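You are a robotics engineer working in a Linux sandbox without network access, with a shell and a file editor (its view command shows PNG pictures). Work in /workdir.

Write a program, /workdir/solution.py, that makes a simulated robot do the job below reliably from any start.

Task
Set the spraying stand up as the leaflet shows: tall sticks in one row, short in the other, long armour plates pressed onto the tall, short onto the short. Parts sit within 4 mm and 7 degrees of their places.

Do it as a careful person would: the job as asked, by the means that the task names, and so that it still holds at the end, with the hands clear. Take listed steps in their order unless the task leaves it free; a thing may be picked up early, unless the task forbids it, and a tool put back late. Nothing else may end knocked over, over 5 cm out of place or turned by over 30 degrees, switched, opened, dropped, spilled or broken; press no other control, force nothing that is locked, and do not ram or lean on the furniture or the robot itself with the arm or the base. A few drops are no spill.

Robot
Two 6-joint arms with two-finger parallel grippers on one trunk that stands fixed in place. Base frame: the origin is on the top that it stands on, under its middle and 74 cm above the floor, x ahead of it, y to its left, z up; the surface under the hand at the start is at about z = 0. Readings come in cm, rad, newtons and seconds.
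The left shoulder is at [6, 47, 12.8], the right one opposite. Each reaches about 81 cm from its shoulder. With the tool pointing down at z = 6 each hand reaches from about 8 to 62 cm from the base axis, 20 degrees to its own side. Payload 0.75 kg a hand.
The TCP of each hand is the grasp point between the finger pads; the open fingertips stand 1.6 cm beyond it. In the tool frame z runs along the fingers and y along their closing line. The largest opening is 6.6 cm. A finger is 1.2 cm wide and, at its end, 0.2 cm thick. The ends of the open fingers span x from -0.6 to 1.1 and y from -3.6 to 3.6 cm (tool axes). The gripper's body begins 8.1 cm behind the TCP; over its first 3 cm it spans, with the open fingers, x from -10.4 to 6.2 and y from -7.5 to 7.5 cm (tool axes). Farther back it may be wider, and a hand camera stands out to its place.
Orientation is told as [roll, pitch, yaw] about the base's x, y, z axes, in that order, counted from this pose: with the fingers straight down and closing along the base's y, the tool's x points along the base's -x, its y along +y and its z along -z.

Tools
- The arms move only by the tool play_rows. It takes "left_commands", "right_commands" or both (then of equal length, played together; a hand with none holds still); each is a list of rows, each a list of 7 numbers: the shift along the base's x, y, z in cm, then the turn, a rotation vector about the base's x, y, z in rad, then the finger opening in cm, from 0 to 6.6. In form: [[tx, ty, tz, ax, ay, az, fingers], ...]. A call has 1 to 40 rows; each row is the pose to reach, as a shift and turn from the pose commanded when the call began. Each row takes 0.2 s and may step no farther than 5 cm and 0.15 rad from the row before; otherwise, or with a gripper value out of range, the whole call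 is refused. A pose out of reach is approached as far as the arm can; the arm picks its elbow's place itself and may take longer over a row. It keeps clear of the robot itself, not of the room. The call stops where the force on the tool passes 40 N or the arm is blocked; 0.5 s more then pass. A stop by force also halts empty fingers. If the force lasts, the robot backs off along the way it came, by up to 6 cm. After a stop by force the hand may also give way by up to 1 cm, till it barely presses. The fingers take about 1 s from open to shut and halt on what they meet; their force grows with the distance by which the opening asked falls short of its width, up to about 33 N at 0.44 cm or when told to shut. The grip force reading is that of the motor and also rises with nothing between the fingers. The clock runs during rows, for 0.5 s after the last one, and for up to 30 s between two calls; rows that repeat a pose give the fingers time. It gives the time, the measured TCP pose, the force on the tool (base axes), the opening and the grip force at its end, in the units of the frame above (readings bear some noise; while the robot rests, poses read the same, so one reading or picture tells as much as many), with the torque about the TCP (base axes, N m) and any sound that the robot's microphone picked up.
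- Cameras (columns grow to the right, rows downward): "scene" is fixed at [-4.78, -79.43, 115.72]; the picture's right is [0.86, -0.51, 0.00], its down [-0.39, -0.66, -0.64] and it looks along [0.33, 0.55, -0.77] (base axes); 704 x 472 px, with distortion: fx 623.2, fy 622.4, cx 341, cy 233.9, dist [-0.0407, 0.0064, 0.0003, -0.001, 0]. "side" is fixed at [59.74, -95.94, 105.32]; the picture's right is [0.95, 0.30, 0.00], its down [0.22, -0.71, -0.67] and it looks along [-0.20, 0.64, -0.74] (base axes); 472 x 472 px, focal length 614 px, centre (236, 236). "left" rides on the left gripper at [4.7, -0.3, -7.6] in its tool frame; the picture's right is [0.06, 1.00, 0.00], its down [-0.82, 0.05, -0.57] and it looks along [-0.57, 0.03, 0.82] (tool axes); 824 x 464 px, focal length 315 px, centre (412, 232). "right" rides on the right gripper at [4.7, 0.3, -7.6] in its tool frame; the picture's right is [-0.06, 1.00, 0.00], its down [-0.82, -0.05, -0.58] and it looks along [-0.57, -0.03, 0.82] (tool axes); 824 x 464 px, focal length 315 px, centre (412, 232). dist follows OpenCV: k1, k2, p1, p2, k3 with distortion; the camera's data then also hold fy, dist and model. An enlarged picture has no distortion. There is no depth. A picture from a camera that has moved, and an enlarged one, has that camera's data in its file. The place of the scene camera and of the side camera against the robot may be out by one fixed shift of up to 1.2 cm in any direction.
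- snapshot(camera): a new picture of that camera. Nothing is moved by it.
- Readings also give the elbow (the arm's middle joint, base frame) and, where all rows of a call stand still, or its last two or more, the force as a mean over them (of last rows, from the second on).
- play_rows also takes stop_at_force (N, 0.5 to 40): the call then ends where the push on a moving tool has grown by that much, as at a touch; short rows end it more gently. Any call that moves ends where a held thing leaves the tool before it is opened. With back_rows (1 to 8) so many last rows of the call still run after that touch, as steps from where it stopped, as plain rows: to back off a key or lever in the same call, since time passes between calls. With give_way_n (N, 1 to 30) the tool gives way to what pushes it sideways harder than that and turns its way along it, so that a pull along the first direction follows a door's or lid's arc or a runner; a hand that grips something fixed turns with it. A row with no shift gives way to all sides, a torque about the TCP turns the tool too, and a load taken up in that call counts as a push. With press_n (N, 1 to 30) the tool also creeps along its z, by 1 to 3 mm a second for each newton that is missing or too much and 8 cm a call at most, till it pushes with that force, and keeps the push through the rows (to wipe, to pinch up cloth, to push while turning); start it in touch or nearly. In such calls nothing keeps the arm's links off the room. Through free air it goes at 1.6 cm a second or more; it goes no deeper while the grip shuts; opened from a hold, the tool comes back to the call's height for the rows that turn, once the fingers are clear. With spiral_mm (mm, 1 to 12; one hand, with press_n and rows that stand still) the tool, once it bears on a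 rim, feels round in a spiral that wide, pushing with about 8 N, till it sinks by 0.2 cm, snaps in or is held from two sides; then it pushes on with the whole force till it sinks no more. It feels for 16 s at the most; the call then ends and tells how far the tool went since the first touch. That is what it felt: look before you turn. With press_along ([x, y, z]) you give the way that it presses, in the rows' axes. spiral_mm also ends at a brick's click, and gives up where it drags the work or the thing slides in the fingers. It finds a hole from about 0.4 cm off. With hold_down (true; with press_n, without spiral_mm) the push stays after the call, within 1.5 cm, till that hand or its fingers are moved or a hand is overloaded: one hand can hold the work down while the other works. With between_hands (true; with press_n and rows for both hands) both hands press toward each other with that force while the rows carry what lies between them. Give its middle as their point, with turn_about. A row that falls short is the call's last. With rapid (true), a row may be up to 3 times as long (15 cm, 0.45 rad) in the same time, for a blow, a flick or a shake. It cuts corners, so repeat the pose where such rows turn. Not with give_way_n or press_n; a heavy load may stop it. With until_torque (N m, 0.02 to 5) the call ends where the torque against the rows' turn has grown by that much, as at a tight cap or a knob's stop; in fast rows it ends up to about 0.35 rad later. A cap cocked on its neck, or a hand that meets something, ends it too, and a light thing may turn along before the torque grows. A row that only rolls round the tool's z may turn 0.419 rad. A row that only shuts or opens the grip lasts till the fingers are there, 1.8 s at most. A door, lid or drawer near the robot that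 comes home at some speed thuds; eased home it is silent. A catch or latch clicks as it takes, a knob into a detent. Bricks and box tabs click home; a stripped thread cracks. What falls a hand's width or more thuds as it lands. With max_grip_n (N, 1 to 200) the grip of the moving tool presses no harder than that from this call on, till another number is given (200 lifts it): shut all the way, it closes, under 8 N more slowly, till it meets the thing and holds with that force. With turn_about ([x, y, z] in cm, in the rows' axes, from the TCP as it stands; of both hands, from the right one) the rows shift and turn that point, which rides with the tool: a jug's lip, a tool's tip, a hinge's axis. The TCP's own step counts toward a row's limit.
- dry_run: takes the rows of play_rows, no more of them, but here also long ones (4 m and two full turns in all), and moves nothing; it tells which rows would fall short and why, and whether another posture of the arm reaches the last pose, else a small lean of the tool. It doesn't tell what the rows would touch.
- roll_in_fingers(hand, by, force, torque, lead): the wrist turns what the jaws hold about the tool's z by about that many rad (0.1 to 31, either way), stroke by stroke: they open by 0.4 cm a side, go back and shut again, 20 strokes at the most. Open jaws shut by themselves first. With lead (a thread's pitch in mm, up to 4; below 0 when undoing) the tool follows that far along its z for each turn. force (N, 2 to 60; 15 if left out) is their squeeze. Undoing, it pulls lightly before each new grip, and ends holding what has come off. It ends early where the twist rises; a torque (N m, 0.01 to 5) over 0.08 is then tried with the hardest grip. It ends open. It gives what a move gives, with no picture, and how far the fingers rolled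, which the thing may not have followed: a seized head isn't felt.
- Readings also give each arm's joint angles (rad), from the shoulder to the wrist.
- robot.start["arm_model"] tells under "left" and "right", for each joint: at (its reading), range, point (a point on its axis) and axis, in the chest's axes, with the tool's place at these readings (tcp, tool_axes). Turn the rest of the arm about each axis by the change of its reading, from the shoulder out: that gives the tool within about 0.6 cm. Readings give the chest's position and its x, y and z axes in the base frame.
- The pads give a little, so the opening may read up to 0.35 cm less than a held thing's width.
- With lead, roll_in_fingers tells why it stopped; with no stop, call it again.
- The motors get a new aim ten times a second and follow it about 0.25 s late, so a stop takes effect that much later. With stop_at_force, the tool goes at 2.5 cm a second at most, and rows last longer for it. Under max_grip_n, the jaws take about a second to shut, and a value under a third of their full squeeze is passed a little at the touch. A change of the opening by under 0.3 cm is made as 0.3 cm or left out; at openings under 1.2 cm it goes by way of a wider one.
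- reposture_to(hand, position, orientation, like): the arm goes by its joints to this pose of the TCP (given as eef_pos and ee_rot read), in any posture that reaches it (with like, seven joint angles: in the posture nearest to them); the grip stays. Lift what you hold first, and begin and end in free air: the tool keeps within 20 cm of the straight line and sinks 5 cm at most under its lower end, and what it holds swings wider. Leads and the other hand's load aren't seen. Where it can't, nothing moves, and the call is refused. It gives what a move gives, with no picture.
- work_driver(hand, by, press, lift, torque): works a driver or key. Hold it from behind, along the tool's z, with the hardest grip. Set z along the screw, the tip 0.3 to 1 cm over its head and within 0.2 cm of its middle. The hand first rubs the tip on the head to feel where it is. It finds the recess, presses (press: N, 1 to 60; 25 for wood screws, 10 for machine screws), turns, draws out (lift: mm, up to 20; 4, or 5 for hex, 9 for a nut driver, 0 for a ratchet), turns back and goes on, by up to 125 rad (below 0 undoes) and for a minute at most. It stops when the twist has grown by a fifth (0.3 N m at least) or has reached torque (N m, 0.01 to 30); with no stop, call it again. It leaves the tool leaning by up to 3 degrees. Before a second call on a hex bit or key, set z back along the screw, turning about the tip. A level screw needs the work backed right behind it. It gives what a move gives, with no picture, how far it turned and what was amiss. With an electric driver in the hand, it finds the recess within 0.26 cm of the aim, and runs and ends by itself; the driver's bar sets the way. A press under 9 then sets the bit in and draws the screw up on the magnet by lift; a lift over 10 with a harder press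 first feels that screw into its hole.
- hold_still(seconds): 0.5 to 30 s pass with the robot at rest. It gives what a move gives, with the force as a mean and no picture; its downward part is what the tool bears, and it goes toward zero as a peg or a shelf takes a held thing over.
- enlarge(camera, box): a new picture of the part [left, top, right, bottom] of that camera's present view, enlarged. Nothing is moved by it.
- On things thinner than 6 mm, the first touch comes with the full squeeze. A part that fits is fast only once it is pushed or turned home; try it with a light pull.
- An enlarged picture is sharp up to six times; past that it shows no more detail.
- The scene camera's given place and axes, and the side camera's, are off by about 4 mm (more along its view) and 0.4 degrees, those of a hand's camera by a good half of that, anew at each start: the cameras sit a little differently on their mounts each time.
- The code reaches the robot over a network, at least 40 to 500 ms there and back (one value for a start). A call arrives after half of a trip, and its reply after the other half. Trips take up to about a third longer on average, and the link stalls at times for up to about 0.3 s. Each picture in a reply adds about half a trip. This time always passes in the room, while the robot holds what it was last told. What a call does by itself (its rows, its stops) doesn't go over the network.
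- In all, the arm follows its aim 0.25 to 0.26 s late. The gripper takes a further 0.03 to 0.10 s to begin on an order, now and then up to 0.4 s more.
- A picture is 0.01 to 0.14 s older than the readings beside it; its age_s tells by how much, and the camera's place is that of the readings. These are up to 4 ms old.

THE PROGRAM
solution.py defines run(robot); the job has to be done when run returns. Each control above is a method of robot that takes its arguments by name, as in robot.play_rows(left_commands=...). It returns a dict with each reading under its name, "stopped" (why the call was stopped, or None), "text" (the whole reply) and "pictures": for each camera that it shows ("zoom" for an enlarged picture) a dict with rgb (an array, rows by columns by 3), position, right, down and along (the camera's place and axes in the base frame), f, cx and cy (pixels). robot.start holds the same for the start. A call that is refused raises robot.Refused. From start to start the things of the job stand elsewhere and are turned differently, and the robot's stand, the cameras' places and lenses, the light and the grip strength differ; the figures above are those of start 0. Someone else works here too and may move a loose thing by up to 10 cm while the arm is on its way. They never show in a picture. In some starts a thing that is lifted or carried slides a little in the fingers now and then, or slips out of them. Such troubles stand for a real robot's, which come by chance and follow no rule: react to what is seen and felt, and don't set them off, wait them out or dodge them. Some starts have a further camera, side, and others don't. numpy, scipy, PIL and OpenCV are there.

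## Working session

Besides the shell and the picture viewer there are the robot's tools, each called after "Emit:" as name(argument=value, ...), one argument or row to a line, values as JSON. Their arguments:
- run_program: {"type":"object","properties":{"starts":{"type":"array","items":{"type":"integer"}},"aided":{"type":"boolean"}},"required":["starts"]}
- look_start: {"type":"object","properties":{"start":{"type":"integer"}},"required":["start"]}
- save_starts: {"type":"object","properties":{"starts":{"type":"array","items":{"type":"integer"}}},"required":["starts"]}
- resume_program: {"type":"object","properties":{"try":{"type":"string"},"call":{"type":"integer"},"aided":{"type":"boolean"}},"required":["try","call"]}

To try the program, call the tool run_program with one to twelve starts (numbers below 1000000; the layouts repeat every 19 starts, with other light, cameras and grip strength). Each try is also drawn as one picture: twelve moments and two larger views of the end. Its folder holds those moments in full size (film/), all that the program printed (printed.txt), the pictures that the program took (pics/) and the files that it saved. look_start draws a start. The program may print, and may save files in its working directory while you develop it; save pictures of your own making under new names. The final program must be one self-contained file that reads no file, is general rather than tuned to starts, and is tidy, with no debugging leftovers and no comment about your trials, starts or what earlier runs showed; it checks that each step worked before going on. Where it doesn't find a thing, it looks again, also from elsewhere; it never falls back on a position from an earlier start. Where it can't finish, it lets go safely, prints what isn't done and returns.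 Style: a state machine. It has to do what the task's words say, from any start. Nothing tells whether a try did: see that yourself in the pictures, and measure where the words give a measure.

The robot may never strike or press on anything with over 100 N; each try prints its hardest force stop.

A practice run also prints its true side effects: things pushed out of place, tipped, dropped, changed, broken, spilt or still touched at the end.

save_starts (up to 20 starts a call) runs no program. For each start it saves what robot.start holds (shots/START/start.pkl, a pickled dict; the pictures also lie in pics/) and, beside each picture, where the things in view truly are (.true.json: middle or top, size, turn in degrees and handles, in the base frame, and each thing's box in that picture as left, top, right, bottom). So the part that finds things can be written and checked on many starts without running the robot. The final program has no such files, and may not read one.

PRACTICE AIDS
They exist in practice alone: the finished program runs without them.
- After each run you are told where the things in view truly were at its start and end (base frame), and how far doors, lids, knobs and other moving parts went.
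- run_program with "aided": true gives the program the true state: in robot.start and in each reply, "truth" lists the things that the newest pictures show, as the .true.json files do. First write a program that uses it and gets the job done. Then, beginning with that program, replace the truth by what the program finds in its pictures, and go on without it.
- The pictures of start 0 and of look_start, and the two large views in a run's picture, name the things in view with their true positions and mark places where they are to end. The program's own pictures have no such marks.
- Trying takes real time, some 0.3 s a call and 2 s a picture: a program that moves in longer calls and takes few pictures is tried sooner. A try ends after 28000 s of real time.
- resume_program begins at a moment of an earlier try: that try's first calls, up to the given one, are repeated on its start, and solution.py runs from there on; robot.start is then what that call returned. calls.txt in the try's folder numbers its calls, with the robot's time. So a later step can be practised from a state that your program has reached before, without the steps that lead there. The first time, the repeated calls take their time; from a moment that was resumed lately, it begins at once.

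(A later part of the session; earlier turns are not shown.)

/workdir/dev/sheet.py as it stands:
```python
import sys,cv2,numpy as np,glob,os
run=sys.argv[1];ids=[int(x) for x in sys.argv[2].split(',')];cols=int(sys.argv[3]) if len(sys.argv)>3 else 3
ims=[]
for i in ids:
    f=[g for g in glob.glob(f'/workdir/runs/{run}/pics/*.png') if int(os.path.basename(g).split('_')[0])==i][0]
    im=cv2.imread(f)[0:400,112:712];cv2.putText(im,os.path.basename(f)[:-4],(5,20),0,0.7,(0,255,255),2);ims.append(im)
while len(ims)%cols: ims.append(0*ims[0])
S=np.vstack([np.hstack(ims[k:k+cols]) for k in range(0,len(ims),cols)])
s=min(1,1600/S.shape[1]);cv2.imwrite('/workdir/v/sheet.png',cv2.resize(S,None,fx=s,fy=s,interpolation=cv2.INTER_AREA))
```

View /workdir/runs/050_start192/film.png

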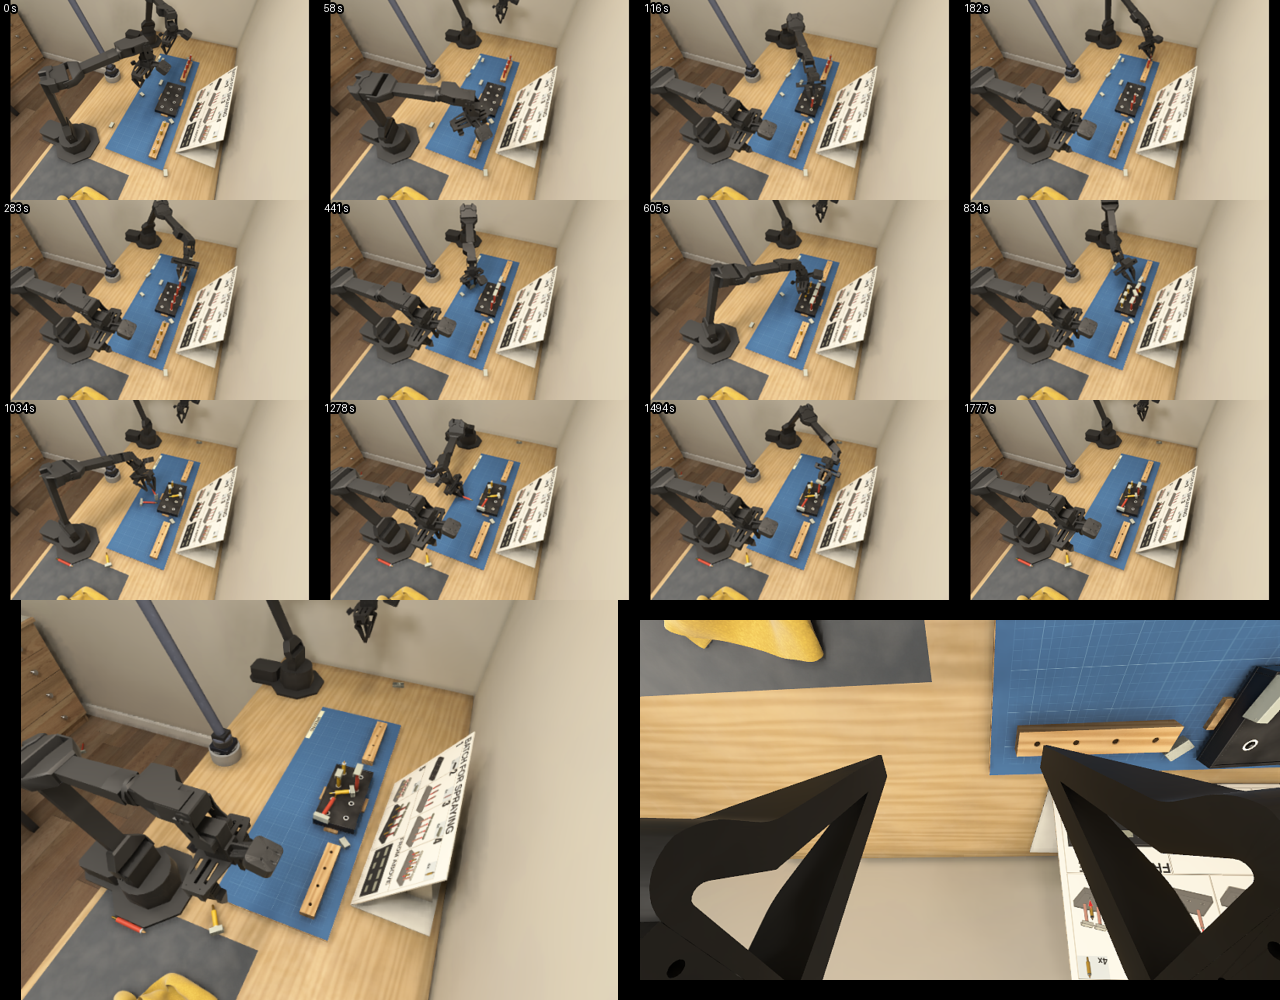

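```bash
cd /workdir && sed -n 112,175p runs/050_start192/trace.txt | cut -c1-220; cat dev/lv.py | head -40
```

```text
ALIGN>PRESS call 402-408 look 113 t None cpu 0.6 
PRESS>RELEASE call 408-417 look 114 t 707.4 cpu 0.7 
RELEASE>CHECK call 417-419 look 114 t 711.0 cpu 0.0 
CHECK>CHOOSE call 419-420 look 115 t None cpu 1.3 [-0.   -0.01 -0.    0.13  1.07  0.45]True
CHOOSE>APPROACH call 420-420 look 115 t None cpu 0.6 right short plate [24.65 -6.48  1.45] z[-0.01 -0.    1.  ] w1.8 -> 4 cost 3.1 z[ 0.01  0.   -1.  ]
APPROACH>GRIP call 420-422 look 116 t None cpu 2.2 
GRIP>CARRY call 422-430 look 117 t 733.2 cpu 0.6 
CARRY>ALIGN call 430-432 look 118 t 737.1 cpu 0.2 
ALIGN>PRESS call 432-442 look 121 t None cpu 1.6 
PRESS>RELEASE call 442-449 look 122 t 757.3 cpu 1.0 
RELEASE>CHECK call 449-451 look 122 t 760.8 cpu 0.0 
CHECK>CHOOSE call 451-452 look 123 t None cpu 1.6 [-0.06  0.04 -0.14  0.24 -1.25 -0.48]True
CHOOSE>APPROACH call 452-452 look 123 t None cpu 0.6 right short plate [ 17.4  -31.17   0.64] z[-0. -0.  1.] w1.8 -> 7 cost 4.3 z[ 0.   -0.26 -0.97]
APPROACH>GRIP call 452-454 look 124 t None cpu 1.0 
GRIP>CARRY call 454-460 look 125 t 777.8 cpu 0.5 
CARRY>ALIGN call 460-463 look 126 t 784.9 cpu 0.2 
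ALIGN>CARRY call 463-464 look 127 t None cpu 0.7 
CARRY>ALIGN call 464-466 look 128 t 788.7 cpu 0.2 
ALIGN>PRESS call 466-471 look 130 t None cpu 0.9 
PRESS>RELEASE call 471-480 look 131 t 805.4 cpu 0.3 
RELEASE>CHECK call 480-482 look 131 t 809.0 cpu 0.0 
CHECK>CHOOSE call 482-483 look 132 t None cpu 1.2 [0.02 0.02 0.04 0.55 1.41 0.11]True
CHOOSE>APPROACH call 483-483 look 132 t None cpu 4.7 left short stick [44.64  2.71  3.81] z[ 0.78 -0.63  0.  ] w1.2 -> [28.09  6.07  1.4 ] cost 36.9 z[ 0.63 -0.25 -0.74]
## Could not hover over the part and measure it: the short stick does not show where it was
APPROACH>RECOVER call 483-486 look 133 t None cpu 0.3 
RECOVER>CHOOSE call 486-488 look 134 t None cpu 1.7 
CHOOSE>APPROACH call 488-488 look 134 t None cpu 4.7 left short stick [44.62  2.74  3.8 ] z[ 0.78 -0.62 -0.  ] w1.2 -> [28.09  6.07  1.4 ] cost 39.8 z[ 0.63 -0.24 -0.74]
APPROACH>GRIP call 488-490 look 135 t None cpu 1.4 
## Could not close the fingers on the part: the short stick is not where it was
GRIP>RECOVER call 490-492 look 136 t None cpu 0.3 
RECOVER>CHOOSE call 492-495 look 137 t None cpu 1.0 
CHOOSE>APPROACH call 495-495 look 137 t None cpu 4.8 right short stick [44.62  2.75  3.79] z[ 0.78 -0.62 -0.  ] w1.2 -> [25.  -3.9  1.4] cost 42.7 z[ 0.74 -0.1  -0.67]
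APPROACH>GRIP call 495-499 look 138 t None cpu 0.4 
## Could not close the fingers on the part: the fingers closed to 0.0 cm on a short stick
GRIP>RECOVER call 499-510 look 139 t 872.4 cpu 0.4 
## Could not get clear after a step went wrong: the right arm was stopped: stopped in row 1 (right hand): the force on the tool passed its limit at 40 N (the readings are from after the stop); the commanded pose is now t
RECOVER>RECOVER call 510-511 look 139 t 873.4 cpu 0.0 
RECOVER>CHOOSE call 511-514 look 140 t None cpu 0.6 
CHOOSE>SEARCH call 514-514 look 140 t None cpu 0.0 
SEARCH>CHOOSE call 514-518 look 141 t None cpu 1.5 [0, 0, 1, 0]
CHOOSE>SEARCH call 518-518 look 141 t None cpu 0.0 
SEARCH>CHOOSE call 518-520 look 142 t None cpu 1.9 [0, -1, 1, 0]
CHOOSE>SEARCH call 520-520 look 142 t None cpu 0.0 
SEARCH>CHOOSE call 520-523 look 143 t None cpu 2.3 [0, -1, -1, 0]
CHOOSE>APPROACH call 523-523 look 143 t None cpu 1.1 left short stick [65.62 19.62  0.6 ] z[-0.23  0.97 -0.  ] w1.2 -> 7 cost 6.4 z[ 0.14 -0.6  -0.79]
APPROACH>GRIP call 523-526 look 144 t None cpu 0.5 
GRIP>CARRY call 526-534 look 145 t 926.9 cpu 0.3 
CARRY>ALIGN call 534-537 look 146 t 934.8 cpu 0.3 
ALIGN>INSERT call 537-542 look 148 t None cpu 1.6 
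INSERT>RELEASE call 542-553 look 149 t 953.4 cpu 0.3 
RELEASE>CHECK call 553-555 look 149 t 957.2 cpu 0.0 
CHECK>CHOOSE call 555-556 look 150 t None cpu 2.2 [-0.19 -0.41 -0.   -0.03  0.4   0.8 ]False
TURN>CHECK call 556-564 look 151 t 978.1 cpu 0.3 
CHOOSE>SEARCH call 564-564 look 151 t 978.1 cpu 0.0 
SEARCH>CHOOSE call 564-567 look 152 t None cpu 1.8 [0, -1, -1, 1]
CHOOSE>SEARCH call 567-567 look 152 t None cpu 0.0 
SEARCH>CHOOSE call 567-570 look 153 t None cpu 2.0 [0, -1, -1, 1]
CHOOSE>SEARCH call 570-570 look 153 t None cpu 0.0 
SEARCH>CHOOSE call 570-572 look 154 t None cpu 2.9 [0, -1, -1, 1]
CHOOSE>SEARCH call 572-572 look 154 t None cpu 0.0 
SEARCH>CHOOSE call 572-574 look 155 t None cpu 2.5 [0, -2, -1, 1]
CHOOSE>INSPECT call 574-574 look 155 t None cpu 16.8 
INSPECT>CHOOSE call 574-576 look 156 t None cpu 1.2 
CHOOSE>APPROACH call 576-576 look 156 t None cpu 1.2 right long plate [ 26.02 -12.44   1.69] z[-0.95 -0.32  0.  ] w4.4 -> [28.04  1.07  1.45] cost 8.3 z[ 0.58  0.19 -0.79]
import pickle,numpy as np,sys,cv2,json,time
sys.path.insert(0,'/workdir/dev')
from lib import *
np.set_printoptions(precision=2,suppress=True,linewidth=200)
def mkview(e):
    v=View(e['p'],e['bal']);v.T=e['T'];v.tool=e['tool'];v.raw=e['p']['rgb'];v.tag=e.get('tag','');v.e=e
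    if e['p']['f']<400: v.hide_fingers(e['opening'])
    return v
def load(run): return pickle.load(open(f'/workdir/runs/{run}/log.pkl','rb'))
def sheet(ims,n=2,scale=1,name='z'):
    ims=list(ims)
    while len(ims)%n: ims.append(ims[0]*0)
    im=np.vstack([np.hstack(ims[i:i+n]) for i in range(0,len(ims),n)])
    if scale!=1: im=cv2.resize(im,None,fx=scale,fy=scale,interpolation=cv2.INTER_AREA)
    cv2.imwrite(f'/workdir/v/{name}.png',im[:,:,::-1])
def drawbox(im,v,T,half,col=(0,255,0),k=1,o=(0,0)):
    import itertools
    C=np.array(list(itertools.product((-1,1),repeat=3)))
    for i in range(8):
        for j in range(i):
            if np.abs(C[i]-C[j]).sum()==2:
                p=(v.project(apply(T,np.linspace(C[i],C[j],12)*half))-o+0.5)*k-0.5;p=p[np.isfinite(p).all(1)&(np.abs(p)<5000).all(1)]
                if len(p)>1: cv2.polylines(im,[(p*16).astype(np.int32)],False,col,1,cv2.LINE_AA,4)
def truth(s):
    import re
    out=[];on=False
    for l in open('/workdir/v/a1.txt'):
        if l.startswith('start'): on=int(l.split()[1])==s%19;continue
        if on:
            m=re.match(r'\s*(\w+) .*?(\w+) (\[.*?\]) (\[.*?\]) (\S+) (\S+)',l);out.append((m[1]+' '+m[2],np.array(eval(m[3])),float(m[5]),float(m[6]),eval(m[4])))
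    return out
def mkworld(L):
    S=L[-1]['stand'];cal=Calibration(('left','right'),np.r_[S[:2,3],np.arctan2(S[1,0],S[0,0])])
    return World(cal,L[0]['mat'],[(6,47,0),(6,-47,0)])
KINDS={k.name:k for k in STEPS}
def load2(run):
    import glob,os
    L=load(run);P=sorted((f for f in glob.glob(f'/workdir/runs/{run}/pics/*.png') if not os.path.basename(f).startswith('000')),key=lambda f:int(os.path.basename(f).split('_')[0]))
    assert len(P)>=len(L),(len(P),len(L))
    for e,f in zip(L,P): e['file']=f
```

```bash
cd /workdir && ids=$(ls runs/050_start192/pics | grep png | sort -n | awk -F_ '$1>=1{print $1+0}' | sed -n 129,144p | paste -sd,); echo $ids; python3 dev/sheet.py 050_start192 $ids 4; sed -n 95,112p runs/050_start192/trace.txt | cut -c1-200; grep "left short stick\|right short stick" runs/050_start192/trace.txt | cut -c1-200 | head
```

```text
515,520,524,532,535,537,540,542,545,549,551,564,569,571,574,577
CARRY>ALIGN call 352-354 look 96 t 605.4 cpu 0.3 
ALIGN>INSERT call 354-358 look 98 t None cpu 3.9 
INSERT>RELEASE call 358-362 look 99 t 617.5 cpu 0.2 
RELEASE>CHECK call 362-364 look 99 t 621.1 cpu 0.0 
CHECK>CHOOSE call 364-365 look 100 t None cpu 3.5 [ 0.02  0.03 -0.   -0.56 -0.02  0.22]False
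CHOOSE>APPROACH call 365-365 look 100 t None cpu 0.1 right short stick [ 44.38 -28.08   4.62] z[-0. -0.  1.] w1.2 -> 4 cost 2.2 z[ 0.23  0.13 -0.97]
APPROACH>GRIP call 365-367 look 101 t None cpu 2.3 
GRIP>CARRY call 367-375 look 102 t 643.3 cpu 0.2 
CARRY>ALIGN call 375-377 look 103 t 647.1 cpu 0.3 
ALIGN>INSERT call 377-381 look 105 t None cpu 2.5 
INSERT>RELEASE call 381-386 look 106 t 658.5 cpu 0.2 
RELEASE>CHECK call 386-388 look 106 t 662.3 cpu 0.0 
CHECK>CHOOSE call 388-389 look 107 t None cpu 1.1 [ 0.02 -0.02  0.01 -0.29  0.03  0.09]False
CHOOSE>APPROACH call 389-389 look 107 t None cpu 0.9 right short plate [ 52.2  -44.63   0.64] z[ 0.01 -0.03  1.  ] w1.8 -> 6 cost 3.5 z[ 0.04 -0.09 -0.99]
APPROACH>GRIP call 389-391 look 108 t None cpu 0.3 
GRIP>CARRY call 391-399 look 109 t 683.5 cpu 1.9 
CARRY>ALIGN call 399-402 look 110 t 691.2 cpu 0.2 
ALIGN>PRESS call 402-408 look 113 t None cpu 0.6 
CHOOSE>APPROACH call 290-290 look 78 t None cpu 0.3 right short stick [ 44.44 -23.06   4.59] z[-0. -0.  1.] w1.2 -> 7 cost 2.5 z[ 0.4  -0.1  -0.91]
CHOOSE>APPROACH call 318-318 look 86 t None cpu 0.2 right short stick [ 44.3  -38.14   4.62] z[-0.  0.  1.] w1.2 -> 6 cost 2.4 z[ 0.18  0.18 -0.97]
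CHOOSE>APPROACH call 342-342 look 93 t None cpu 0.1 right short stick [ 44.34 -33.1    4.62] z[ 0. -0.  1.] w1.2 -> 5 cost 2.3 z[ 0.18  0.18 -0.97]
CHOOSE>APPROACH call 365-365 look 100 t None cpu 0.1 right short stick [ 44.38 -28.08   4.62] z[-0. -0.  1.] w1.2 -> 4 cost 2.2 z[ 0.23  0.13 -0.97]
CHOOSE>APPROACH call 483-483 look 132 t None cpu 4.7 left short stick [44.64  2.71  3.81] z[ 0.78 -0.63  0.  ] w1.2 -> [28.09  6.07  1.4 ] cost 36.9 z[ 0.63 -0.25 -0.74]
CHOOSE>APPROACH call 488-488 look 134 t None cpu 4.7 left short stick [44.62  2.74  3.8 ] z[ 0.78 -0.62 -0.  ] w1.2 -> [28.09  6.07  1.4 ] cost 39.8 z[ 0.63 -0.24 -0.74]
CHOOSE>APPROACH call 495-495 look 137 t None cpu 4.8 right short stick [44.62  2.75  3.79] z[ 0.78 -0.62 -0.  ] w1.2 -> [25.  -3.9  1.4] cost 42.7 z[ 0.74 -0.1  -0.67]
CHOOSE>APPROACH call 523-523 look 143 t None cpu 1.1 left short stick [65.62 19.62  0.6 ] z[-0.23  0.97 -0.  ] w1.2 -> 7 cost 6.4 z[ 0.14 -0.6  -0.79]
```

View /workdir/v/sheet.png

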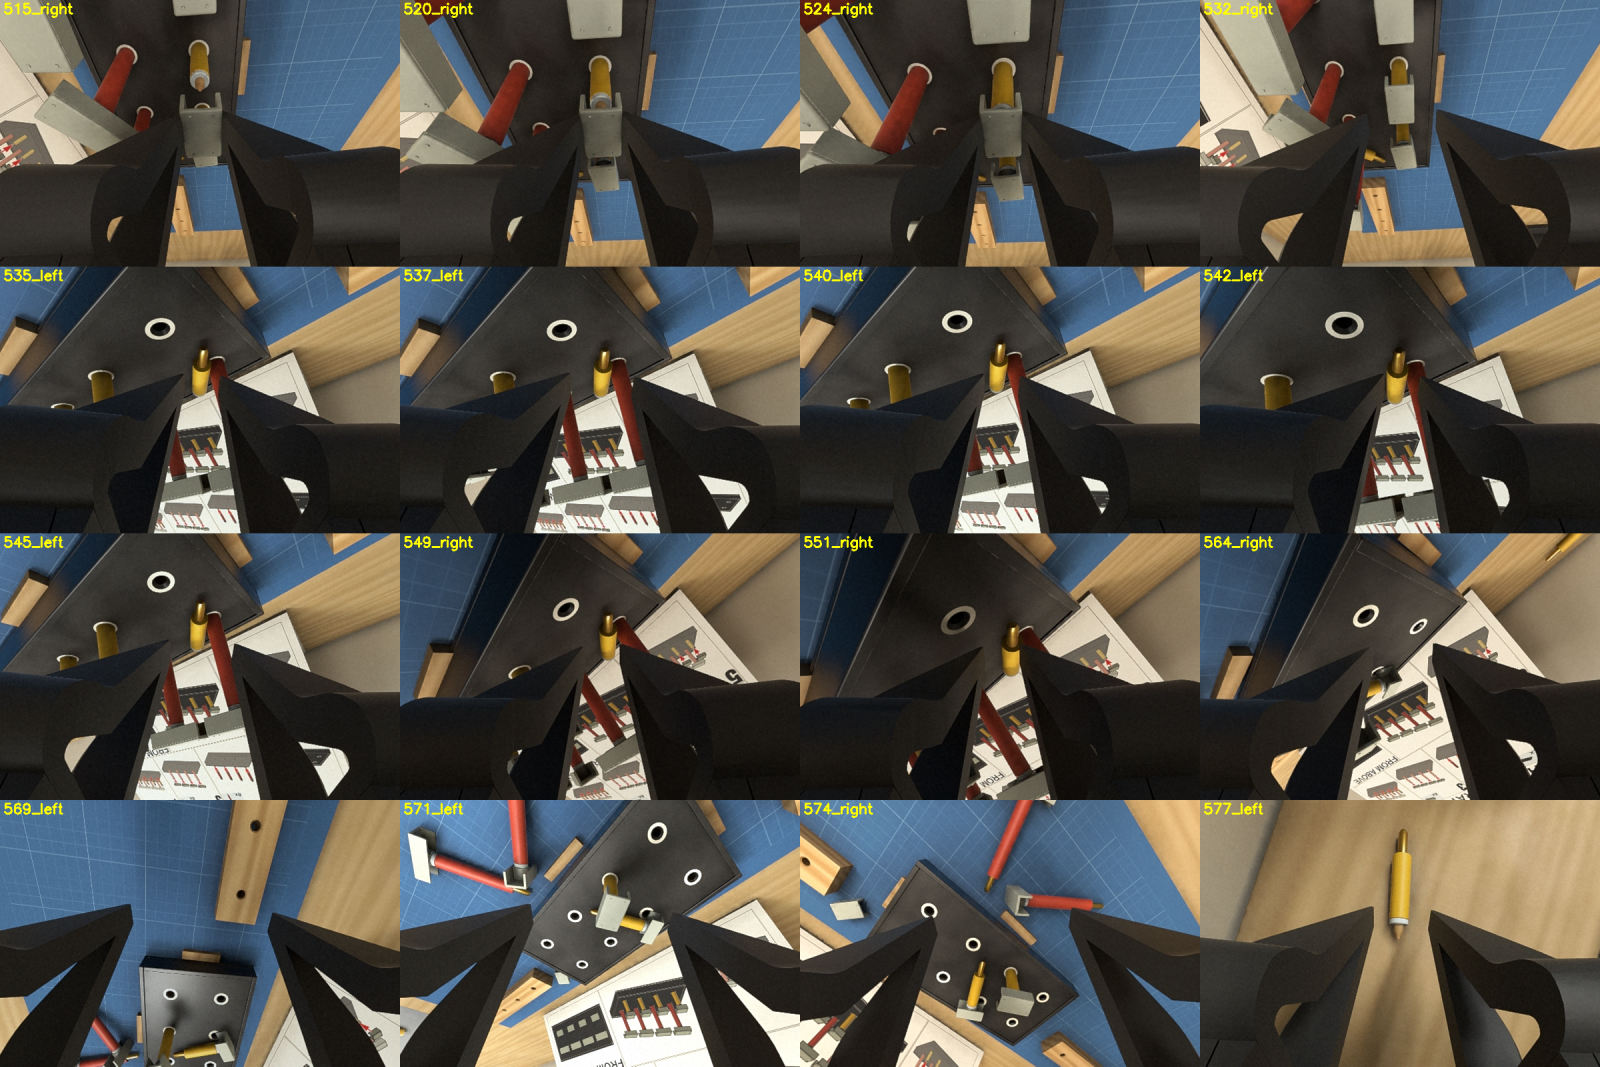

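```bash
cd /workdir && cat src/60_world.py
```

```text
# -------------------------------------------------------------------- world

class World:
    """What is known of the table: its fixtures, the loose parts and the parts on the stand."""
    TABLE_LOW, TABLE_HIGH = np.array([2.0, -58.0]), np.array([66.0, 58.0])
    ARM_BASE_HALF, MAST_HALF = (10.0, 10.0, 1.2), (5.0, 5.0, 3.0)
    ARM_BASE_GUARD, MAST_GUARD = (11.3, 11.1, 8.7), (6.3, 6.3, 6.9)

    def __init__(self, calibration, mat, arms):
        self.calibration, self.mat, self.arms = calibration, mat, arms
        self.racks = {}
        self.leaflet = None
        self.loose = []
        self.mounted = {}
        self.failed_grasps = []
        self.cells = np.mgrid[self.TABLE_LOW[0]:self.TABLE_HIGH[0]:2.5, self.TABLE_LOW[1]:self.TABLE_HIGH[1]:2.5,
                              0:1].reshape(3, -1).T
        self.unseen, self.doubts = np.zeros((2, len(self.cells)))

    def seat(self, kind, hole):
        """The pose in which a part belongs."""
        return self.calibration.stand @ flat_pose(*HOLES[hole, :2], 90 * DEG, STAND_TOP + kind.seat)

    def grounds(self):
        """The boxes on which parts can lie."""
        stand = self.calibration.stand
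        table = pose((40, 0, -5)), (200, 200, 5)
        boxes = [table, (self.mat, (*MAT_HALF, MAT_TOP)), (stand, (*STAND_HALF, STAND_TOP))]
        for side in (-1, 1):
            boxes.append((stand @ pose((side * (STAND_HALF[0] + 0.6), 0, 1.3)), (0.6, 2.7, 0.6)))
            boxes.append((stand @ pose((0, side * (STAND_HALF[1] + 0.6), 1.3)), (2.7, 0.6, 0.6)))
        return boxes + [(rack, RACK_HALF) for rack in self.racks.values()]

    def _leaflet_card(self, begin=-1.0):
        """The leaflet's face from so far above its foot; until it is found, one that may be anywhere behind the mat."""
        foot = self.mat @ pose((MAT_HALF[0] + 2, 0, 0)) if self.leaflet is None else self.leaflet
        width = LEAFLET_WIDTH + (20 if self.leaflet is None else 1)
        slope = pose((0, 0, 0.5), rot(-EY * LEAFLET_SLOPE))
        half = (LEAFLET_LENGTH - begin) / 2
        return foot @ slope @ pose((begin + half, 0, -1.5)), (half, width / 2, 1.5)

    def fixtures(self):
        boxes = [self._leaflet_card(), (pose((0, 0, 3)), self.MAST_HALF), (pose((0, 0, 60)), (2.5, 2.5, 60))]
        for x, y, _ in (arm.kin.shoulder for arm in self.arms):
            boxes += [(pose((x, y, 1.2)), self.ARM_BASE_HALF), (pose((x, y, 7)), (6, 6, 7))]
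        return boxes

    def guards(self):
        """The boxes round the robot's body that its controller lets no hand enter, going by its own readings."""
        return [(pose(), self.MAST_GUARD)] + [(pose(arm.kin.shoulder * [1, 1, 0]), half) for arm in self.arms
                                              for half in (self.ARM_BASE_GUARD, (5.8, 5.8, 17.0))]

    def part_boxes(self, without=None):
        return [(part.T, part.kind.half) for part in [*self.loose, *self.mounted.values()] if part is not without]

    def solids(self, without=None):
        return Solids(self.grounds() + self.fixtures() + self.part_boxes(without))

    def is_ready(self, kind, place):
        """Whether a part can go there now: the place is free and, on the stand, a plate finds its stick."""
        bare = isinstance(kind, Plate) and place.mount and (kind.stick, place.mount[1]) not in self.mounted
        return not bare and self.is_free(kind, place.T)

    def is_free(self, kind, T, only=None):
        """Whether a part could take this pose without touching a loose one, or only this one."""
        boxes = [(part.T, part.kind.half) for part in self.loose if only in (None, part)]
        return not boxes or (Solids(boxes).distance(apply(T, kind.balls[:, :3])) - kind.balls[:, 3]).min() > -0.35

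    def open_places(self, kind):
        """The places on the stand that still wait for a part of this kind."""
        return [Place(self.seat(kind, hole), mount=(kind, hole)) for hole in STEPS[kind]
                if (kind, hole) not in self.mounted]

    def free_spots(self, kind):
        """A few points on the mat, between the arms, with room round them for a part."""
        spots = apply(self.mat, [(x, y, MAT_TOP + 1) for x in (-11, -8, -5) for y in np.arange(-20, 21, 2.5)])
        room = Solids(self.grounds()[2:] + self.part_boxes()).distance(spots) - kind.half.max()
        merit = np.where(room > 1.2, np.minimum(room, 3.5) - 0.25 * np.abs(spots[:, 1]), -np.inf)
        for _ in range(3):
            if np.isfinite(merit.max()):
                spot = spots[merit.argmax()]
                merit[np.linalg.norm(spots - spot, axis=1) < 4.5] = -np.inf
                yield spot

    def holes_for(self, kind):
        """The open places of this kind on the stand and, for a stick, those in the racks."""
        holes = [hole for rack in self.racks.values() for hole in apply(rack, RACK_HOLES) if isinstance(kind, Stick)]
        places = [Place(pose(hole + kind.seat * EZ), in_hole=True) for hole in holes] + self.open_places(kind)
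        return [place for place in places if self.is_ready(kind, place)]

    def resting_places(self, kind, upright=False):
        """Where a part can be put down for the time being: in empty holes and on the mat."""
        places = [Place(place.T, in_hole=True) for place in self.holes_for(kind) if isinstance(kind, Stick)]
        places += [Place(pose((*spot[:2], MAT_TOP + np.abs(rest[2]) @ kind.half), rot(EZ * yaw * DEG) @ rest))
                   for spot in self.free_spots(kind) for rest in kind.RESTS
                   for yaw in range(0, 180 if rest[2, 2] > 0.9 else 360, 30)]
        places.sort(key=lambda place: place.T[2, 2] < 0.9)
        return [place for place in places if place.T[2, 2] > 0.9 or not upright]

    def skew(self, mount):
        """By how much a mounted part was last seen turned out of line."""
        return offset(self.seat(*mount), self.mounted[mount].T)[5]

    def missing(self, kind):
        """How many parts of this kind are neither mounted nor known to lie somewhere."""
        return len(self.open_places(kind)) - sum(part.kind is kind for part in self.loose)

    def suspect(self, point=None):
        """Marks the table as worth another search: most of all round this point, else round the mat."""
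        self.cells[:, 2] = Solids(self.grounds()).height(self.cells) + 0.8
        if point is None:
            away = np.linalg.norm(np.maximum(np.abs(apply(inv(self.mat), self.cells))[:, :2] - MAT_HALF, 0), axis=1)
        else:
            away = np.linalg.norm(self.cells[:, :2] - point[:2], axis=1)
        exposed = Solids(self.fixtures()).hit(self.cells + 40 * EZ, -EZ) > 40
        self.unseen = np.maximum(self.unseen, exposed / (1 + (away / 9) ** 2) ** 1.5)

    def forget(self, part):
        if part in self.loose:
            self.loose.remove(part)
            self.suspect(part.centre)

    def strike_off(self, mount):
        """Notes that a mounted part is gone from its place."""
        if mount in self.mounted:
            self.suspect(self.mounted.pop(mount).centre)

    def _cover(self, view):
        rays = self.cells - view.eye
        around = view.shows(self.cells + circle(np.zeros(3), 2.0, 6)[0][:, None]).mean(0)
        shown = around ** 2 * view.shows(self.cells) * (self.solids().hit(view.eye, rays) > 1)
        self.unseen *= 1 - 0.95 * shown * ramp(rays @ view.T[:3, 2], 55, 20) * steepness(view.eye, self.cells)

    def sight(self, view, centre, radius, without=None):
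        """The view cropped to a place, with all that stands before it masked out; None if out of the picture."""
        crop = view.cropped(centre, radius)
        if crop is not None:
            grid, (height, width) = crop.pixel_grid(3), crop.rgb.shape[:2]
            rays = unit(crop.rays(grid))
            depth = self.solids(without).hit(crop.eye, rays)
            nearer = depth < rays @ (centre - crop.eye)
            met = crop.eye + np.where(nearer, depth, 0)[..., None] * rays
            table_behind = np.any(np.abs(apply(inv(self.mat), crop.on_level(grid, 0.0))[..., :2]) > MAT_HALF, -1)
            hidden = (nearer & (met[..., 2] > centre[2] - 0.2) & (np.linalg.norm(met - centre, axis=-1) > 1.0)
                      & (table_behind | (met[..., 2] > MAT_TOP + 0.1)))
            bare = depth >= Solids(self.grounds()).hit(crop.eye, rays)
            hidden, bare = (mask.repeat(3, 0).repeat(3, 1)[:height, :width] for mask in (hidden, bare))
            crop.masks["free"][hidden] = 0
            crop.masks["bare"] = grown(bare.astype(np.uint8) * 255, -3)
        return crop

    def sight_of(self, view, part, share=0.7):
        """The same for a part; None unless this share of it shows."""
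        sight = self.sight(view, part.centre, max(np.linalg.norm(part.kind.half), 2.5) + 0.6, part)
        shown = sight is not None and sight.shows(part.kind.core(part.T)).mean() > share
        return sight if shown else None

    def is_sunk(self, kind, T):
        """Whether this is a stick with its whole peg in a hole."""
        tip = apply(T, -kind.half * EZ)
        return isinstance(kind, Stick) and T[2, 2] > PLUMB and Solids(self.grounds()).height(tip) - tip[2] > 1.1

    def fit_resting(self, kind, T, sights):
        """Fits a part that is mounted, stands or leans in a hole, stands or lies on the ground, or leans on an edge."""
        centre, grounds = T[:3, 3], Solids(self.grounds())
        if isinstance(kind, Plate) and centre[2] > STAND_TOP + kind.seat - 1:
            return fit_pose(kind, T, sights, pose(centre), (0.3, 0.3, 0.2, 2 * DEG, 2 * DEG, 0.5))
        if isinstance(kind, Stick) and T[2, 2] > PLUMB:
            foot = pose((*centre[:2], grounds.height(centre)))
            start = shifted(foot, (kind.seat if self.is_sunk(kind, T) else kind.half[2]) * EZ)
            return fit_pose(kind, start, sights, foot, (0.7, 0.7, 0.1, DEG, DEG, 1e-3))
        if isinstance(kind, Stick) and T[2, 2] > STEEP:
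            rim = T @ pose((kind.CAUGHT - kind.half[2]) * EZ)
            return fit_pose(kind, T, sights, rim, (0.1, 0.1, 0.2, 5 * DEG, 5 * DEG, 1e-3))
        levels = grounds.height(apply(T, LATTICE * (kind.half + 0.4)))
        ground = levels[np.abs(levels - centre[2] + kind.depth(T)).argmin()]
        level = pose(centre, kind.levelled(T[:3, :3]))
        leaning = np.ptp(levels) > 0.1 and not is_near(T, level, 1, 6 * DEG)
        T, give = (T, 7 * DEG) if leaning else (level, 0.7 * DEG)
        for _ in range(1 + leaning):
            T = shifted(T, (ground + kind.depth(T) - T[2, 3]) * EZ)
            fit = fit_pose(kind, T, sights, pose(T[:3, 3]), (2, 2, 0.04 + 0.06 * leaning, give, give, 0.5))
            T = fit.T
        return fit

    def _is_borne(self, fit):
        """Whether a loose part could rest like that: not sunk in the ground, and with something under its middle."""
        if fit.T[2, 3] > STAND_TOP + fit.kind.seat - 1 or (isinstance(fit.kind, Stick) and fit.T[2, 2] > STEEP):
            return True
        points = apply(fit.T, LATTICE * fit.kind.half)
        gaps = Solids(self.grounds()).distance(points)
        feet = points[gaps < 0.3, :2] - fit.T[:2, 3]
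        return gaps.min() > -0.35 and len(feet) > 0 and (feet @ compass(8).T).max(0).min() > -0.3

    def _best_fit(self, guesses, sights):
        """The likeliest of these guesses, fitted."""
        fits = [self.fit_resting(kind, T, sights) for kind, T in guesses]
        weights = np.array([min(sight.scale_at(fits[0].T[:3, 3]), 20) for sight in sights]) ** 2
        costs = [np.average([fit.kind.mismatch(sight, fit.T) for sight in sights], weights=weights)
                 - 0.3 * fit.found + 0.3 * (not self._is_borne(fit)) + 0.03 * fit.kind.oddness(fit.T) for fit in fits]
        return fits[np.argmin(costs)]

    def _unexplained(self, view, colour, without=None):
        """The view with all masked out that known things account for; the leaflet's margin is plain grey."""
        known, rest = view.blank(), copy.copy(view)
        for T, half in [self._leaflet_card(-1.0 if colour == "grey" else 3.0)] + self.part_boxes(without):
            view.silhouette(apply(T, np.mgrid[-1:1:9j, -1:1:9j, -1:1:2j].reshape(3, -1).T * half), known)
        for hole in apply(self.calibration.stand, HOLES):
            view.silhouette(circle(hole, RING_RADIUS + 0.1, 10)[0], known)
        rest.masks = dict(view.masks, free=view.masks["free"] & ~grown(known, 1))
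        return rest

    def _blobs(self, view, colour):
        """Outlines of the patches of this colour, and the ground under each."""
        patches = (view.masks[colour] & view.masks["free"] > 127).astype(np.uint8)
        grounds = Solids([(shifted(T, 0.6 * EZ), half) for T, half in self.grounds()])
        for contour in cv2.findContours(grown(grown(patches, -1), 1), cv2.RETR_EXTERNAL, cv2.CHAIN_APPROX_NONE)[0]:
            blob = contour[:, 0].astype(float)
            ray = view.rays(blob.mean(0))
            if ray[2] > -0.3 * np.linalg.norm(ray):
                continue
            point = view.eye + grounds.hit(view.eye, ray) * ray
            scale = view.scale_at(point)
            if (scale > 6 and 0.7 < cv2.contourArea(contour) / scale ** 2 < 22
                    and np.all(point[:2] > self.TABLE_LOW) and np.all(point[:2] < self.TABLE_HIGH)):
                yield blob, point

    def _stick_guesses(self, view, point, kind):
        """The likeliest poses of a stick that shows before this point: lying, on its peg, or in a hole."""
        grounds, taken = Solids(self.grounds()), {hole for _, hole in self.mounted}
        holes = [hole for k, hole in enumerate(apply(self.calibration.stand, HOLES)) if k not in taken]
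        holes += [hole for rack in self.racks.values() for hole in apply(rack, RACK_HOLES)]
        near = [hole for hole in holes
                if np.linalg.norm(np.cross(hole + kind.half * EZ - point, unit(view.eye - point))) < kind.half[2] + 1]
        in_hole = [kind.guess_in_hole(view, near)] if near else []
        return [*kind.guesses(view, point, grounds), kind.guess_on_peg(view, point, grounds), *in_hole]

    def _guesses(self, view, blob, point, colour):
        """The likeliest kinds and poses for a blob: flat on each level near it, or leaning from one to another."""
        kinds = [kind for kind in STEPS if kind.colour == colour]
        if isinstance(kinds[0], Stick):
            return [(kinds[0], T) for T in self._stick_guesses(view, point, kinds[0])]
        ring, _, outward = circle(point, 2.2, 24)
        levels = Solids(self.grounds()).height(ring).round(1)
        supports = [(level, np.eye(3)) for level in np.unique(levels)]
        if len(supports) > 1:
            axis = unit(np.cross(levels @ outward, EZ))
            supports += [(levels.min(), rot(axis * lean * DEG)) for lean in (13, 27)]
        guesses = []
        for ground, tilt in supports:
            ranked = sorted(guesses_from_blob(view, blob, ground, tilt, kinds), key=lambda guess: guess[0])
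            guesses += [guess for guess in ranked if guess[0] < ranked[0][0] + 0.1][:8]
        return [(kind, T) for error, kind, T in guesses if error < 0.35]

    @staticmethod
    def _credible(fit, sight):
        return fit.seen > 0.55 and fit.found > 0.55 and fit.kind.shows_in(sight, fit.T)

    def study(self, part, view):
        """Judges anew what a loose part is and how it lies; tells whether it is there and known well enough."""
        sight = self.sight_of(view, part)
        if sight is None:
            return isinstance(part.kind, Stick) and part.best_scale > 10
        guesses = [(part.kind, part.T)]
        if not self.is_sunk(part.kind, part.T):
            rest = self._unexplained(view, part.kind.colour, part)
            for blob, point in self._blobs(rest, part.kind.colour):
                gap = point - part.centre
                steep = isinstance(part.kind, Stick) and part.upright
                if np.linalg.norm(np.cross(gap, unit(view.eye - point)) if steep else gap) < 2:
                    guesses += self._guesses(rest, blob, point, part.kind.colour)
        sights = [sight] + part.sights
        fit = self._best_fit(guesses, sights)
        if not self._credible(fit, sight) and part.sights:
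            sights = [sight]
            fit = self._best_fit(guesses, sights)
        if not self._credible(fit, sight):
            return False
        part.kind, part.T = fit.kind, closest_twin(fit.kind, fit.T, part.T)
        part.sights = sights[:1] + sorted(sights[1:], key=lambda old: -old.scale_at(part.centre))[:2]
        return True

    def _fit_seated(self, kind, seat, sight):
        """Fits a plate on its pin, however it is turned there, or a stick in its hole, even if it leans."""
        if isinstance(kind, Plate):
            return self._best_fit([(kind, seat @ flat_pose(0, 0, turn * DEG))
                                   for turn in (0, -20, 20, -45, 45, 70, -70)], [sight])
        plumb, other = (self.fit_resting(kind, T, [sight])
                        for T in (seat, kind.guess_in_hole(sight, [apply(seat, -kind.seat * EZ)])))
        return other if other.found > plumb.found + 0.12 and self._credible(other, sight) else plumb

    def verify(self, mount, view):
        """Whether the view shows a mounted part well, and at its place; one that is plainly gone is struck off."""
        part, seat = self.mounted[mount], self.seat(*mount)
        part.T = seat @ flat_pose(0, 0, self.skew(mount))
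        sight, plate = self.sight_of(view, part), isinstance(part.kind, Plate)
        if sight is None or sight.scale_at(part.centre) < 10 or (plate and steepness(view.eye, part.centre) < 0.75):
            return False
        fit = self._fit_seated(part.kind, seat, sight)
        if self._credible(fit, sight) and np.linalg.norm(fit.T[:3, 3] - seat[:3, 3]) < 0.7:
            part.T = closest_twin(part.kind, fit.T, seat)
            return True
        if part.kind.presence(sight, seat) < 0.3:
            self.strike_off(mount)
        return False

    def _presence(self, view, part, share=0.7):
        """How much of a part shows its colour where it should be, and the sight; nan where the view can't tell."""
        sight = self.sight_of(view, part, share)
        if sight is None or sight.scale_at(part.centre) < 6 or part.kind.end_on(part.T, view.eye):
            return np.nan, None
        return part.kind.presence(sight, part.T), sight

    def _scan_seats(self, view):
        """Keeps track of the bare sticks on the stand, and finds parts that got into a hole or onto a pin unnoticed."""
        for (kind, hole), part in list(self.mounted.items()):
            if isinstance(kind, Stick) and sum(other == hole for _, other in self.mounted) == 1:
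                presence, sight = self._presence(view, part, share=0.45)
                if presence < 0.28 or (presence < 0.65 and self._fit_seated(kind, part.T, sight).T[2, 2] < PLUMB):
                    self.strike_off((kind, hole))
        for kind in STEPS:
            for place in self.holes_for(kind) if self.missing(kind) > 0 else []:
                presence, sight = self._presence(view, Part(kind, place.T))
                if presence > (0.6 if isinstance(kind, Stick) else 0.4):
                    fit = self._fit_seated(kind, place.T, sight)
                    self._add(fit, sight, place.mount if fit.T[2, 2] > PLUMB else None)

    def scan(self, view):
        """Drops the parts that are gone, refines the loose ones that show well and adds new ones."""
        if self.leaflet is not None and view.marks:
            self.leaflet = follow_leaflet(view, self.leaflet)
        self._cover(view)
        for part in list(self.loose):
            presence, sight = self._presence(view, part)
            if presence < 0.15:
                self.forget(part)
            elif sight:
                closer = sight.scale_at(part.centre) > (0.8 if isinstance(part.kind, Plate) else 1.5) * part.best_scale
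                if closer or len(part.sights) < 2:
                    self.study(part, view)
        self._scan_seats(view)
        for colour in [kind.colour for kind in (TALL_STICK, SHORT_STICK) if self.missing(kind) > 0] + [Plate.colour]:
            rest = self._unexplained(view, colour)
            for blob, point in self._blobs(rest, colour):
                guesses = self._guesses(rest, blob, point, colour)
                sight = self.sight(view, point, 3.0 if colour == "grey" else 6.0) if guesses else None
                if sight is not None:
                    self._add(self._best_fit(guesses, [sight]), sight)

    def add_rack(self, kind, rack, views):
        """Takes in a rack and the sticks that stand in it, and sets the rack right by them."""
        self.racks[kind] = rack
        parts = [Part(kind, pose(hole + kind.seat * EZ)) for hole in apply(rack, RACK_HOLES)]
        self.loose += parts
        shifts = []
        for part in parts:
            sights = [sight for sight in (self.sight_of(view, part) for view in views) if sight is not None]
            part.sights = sorted(sights, key=lambda sight: -sight.scale_at(part.centre))[:3]
            if part.sights:
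                fit = self.fit_resting(kind, part.T, part.sights)
                shifts.append(fit.T[:3, 3] - part.centre)
                part.T = fit.T
        if shifts:
            self.racks[kind] = shifted(rack, np.median(shifts, 0) * [1, 1, 0])

    def _add(self, fit, sight, mount=None):
        """Takes in a new part; if it does not show well enough, its place is marked for a closer look."""
        if Solids(self.part_boxes() + self.fixtures()).distance(fit.kind.core(fit.T)).min() < -0.1:
            return
        part = Part(fit.kind, fit.T, [sight])
        vague = isinstance(fit.kind, Plate) and (fit.seen < 0.75 or fit.found < 0.7 or not self._is_borne(fit))
        if vague or not self._credible(fit, sight):
            cell = np.linalg.norm(self.cells - part.centre, axis=1).argmin()
            self.doubts[cell] += 1
            self.unseen[cell] += (3 + 17 * ramp(fit.found, 0.4, 0.9)) / self.doubts[cell] ** 2
        elif mount:
            self.mounted[mount] = part
        else:
            self.loose.append(part)
```

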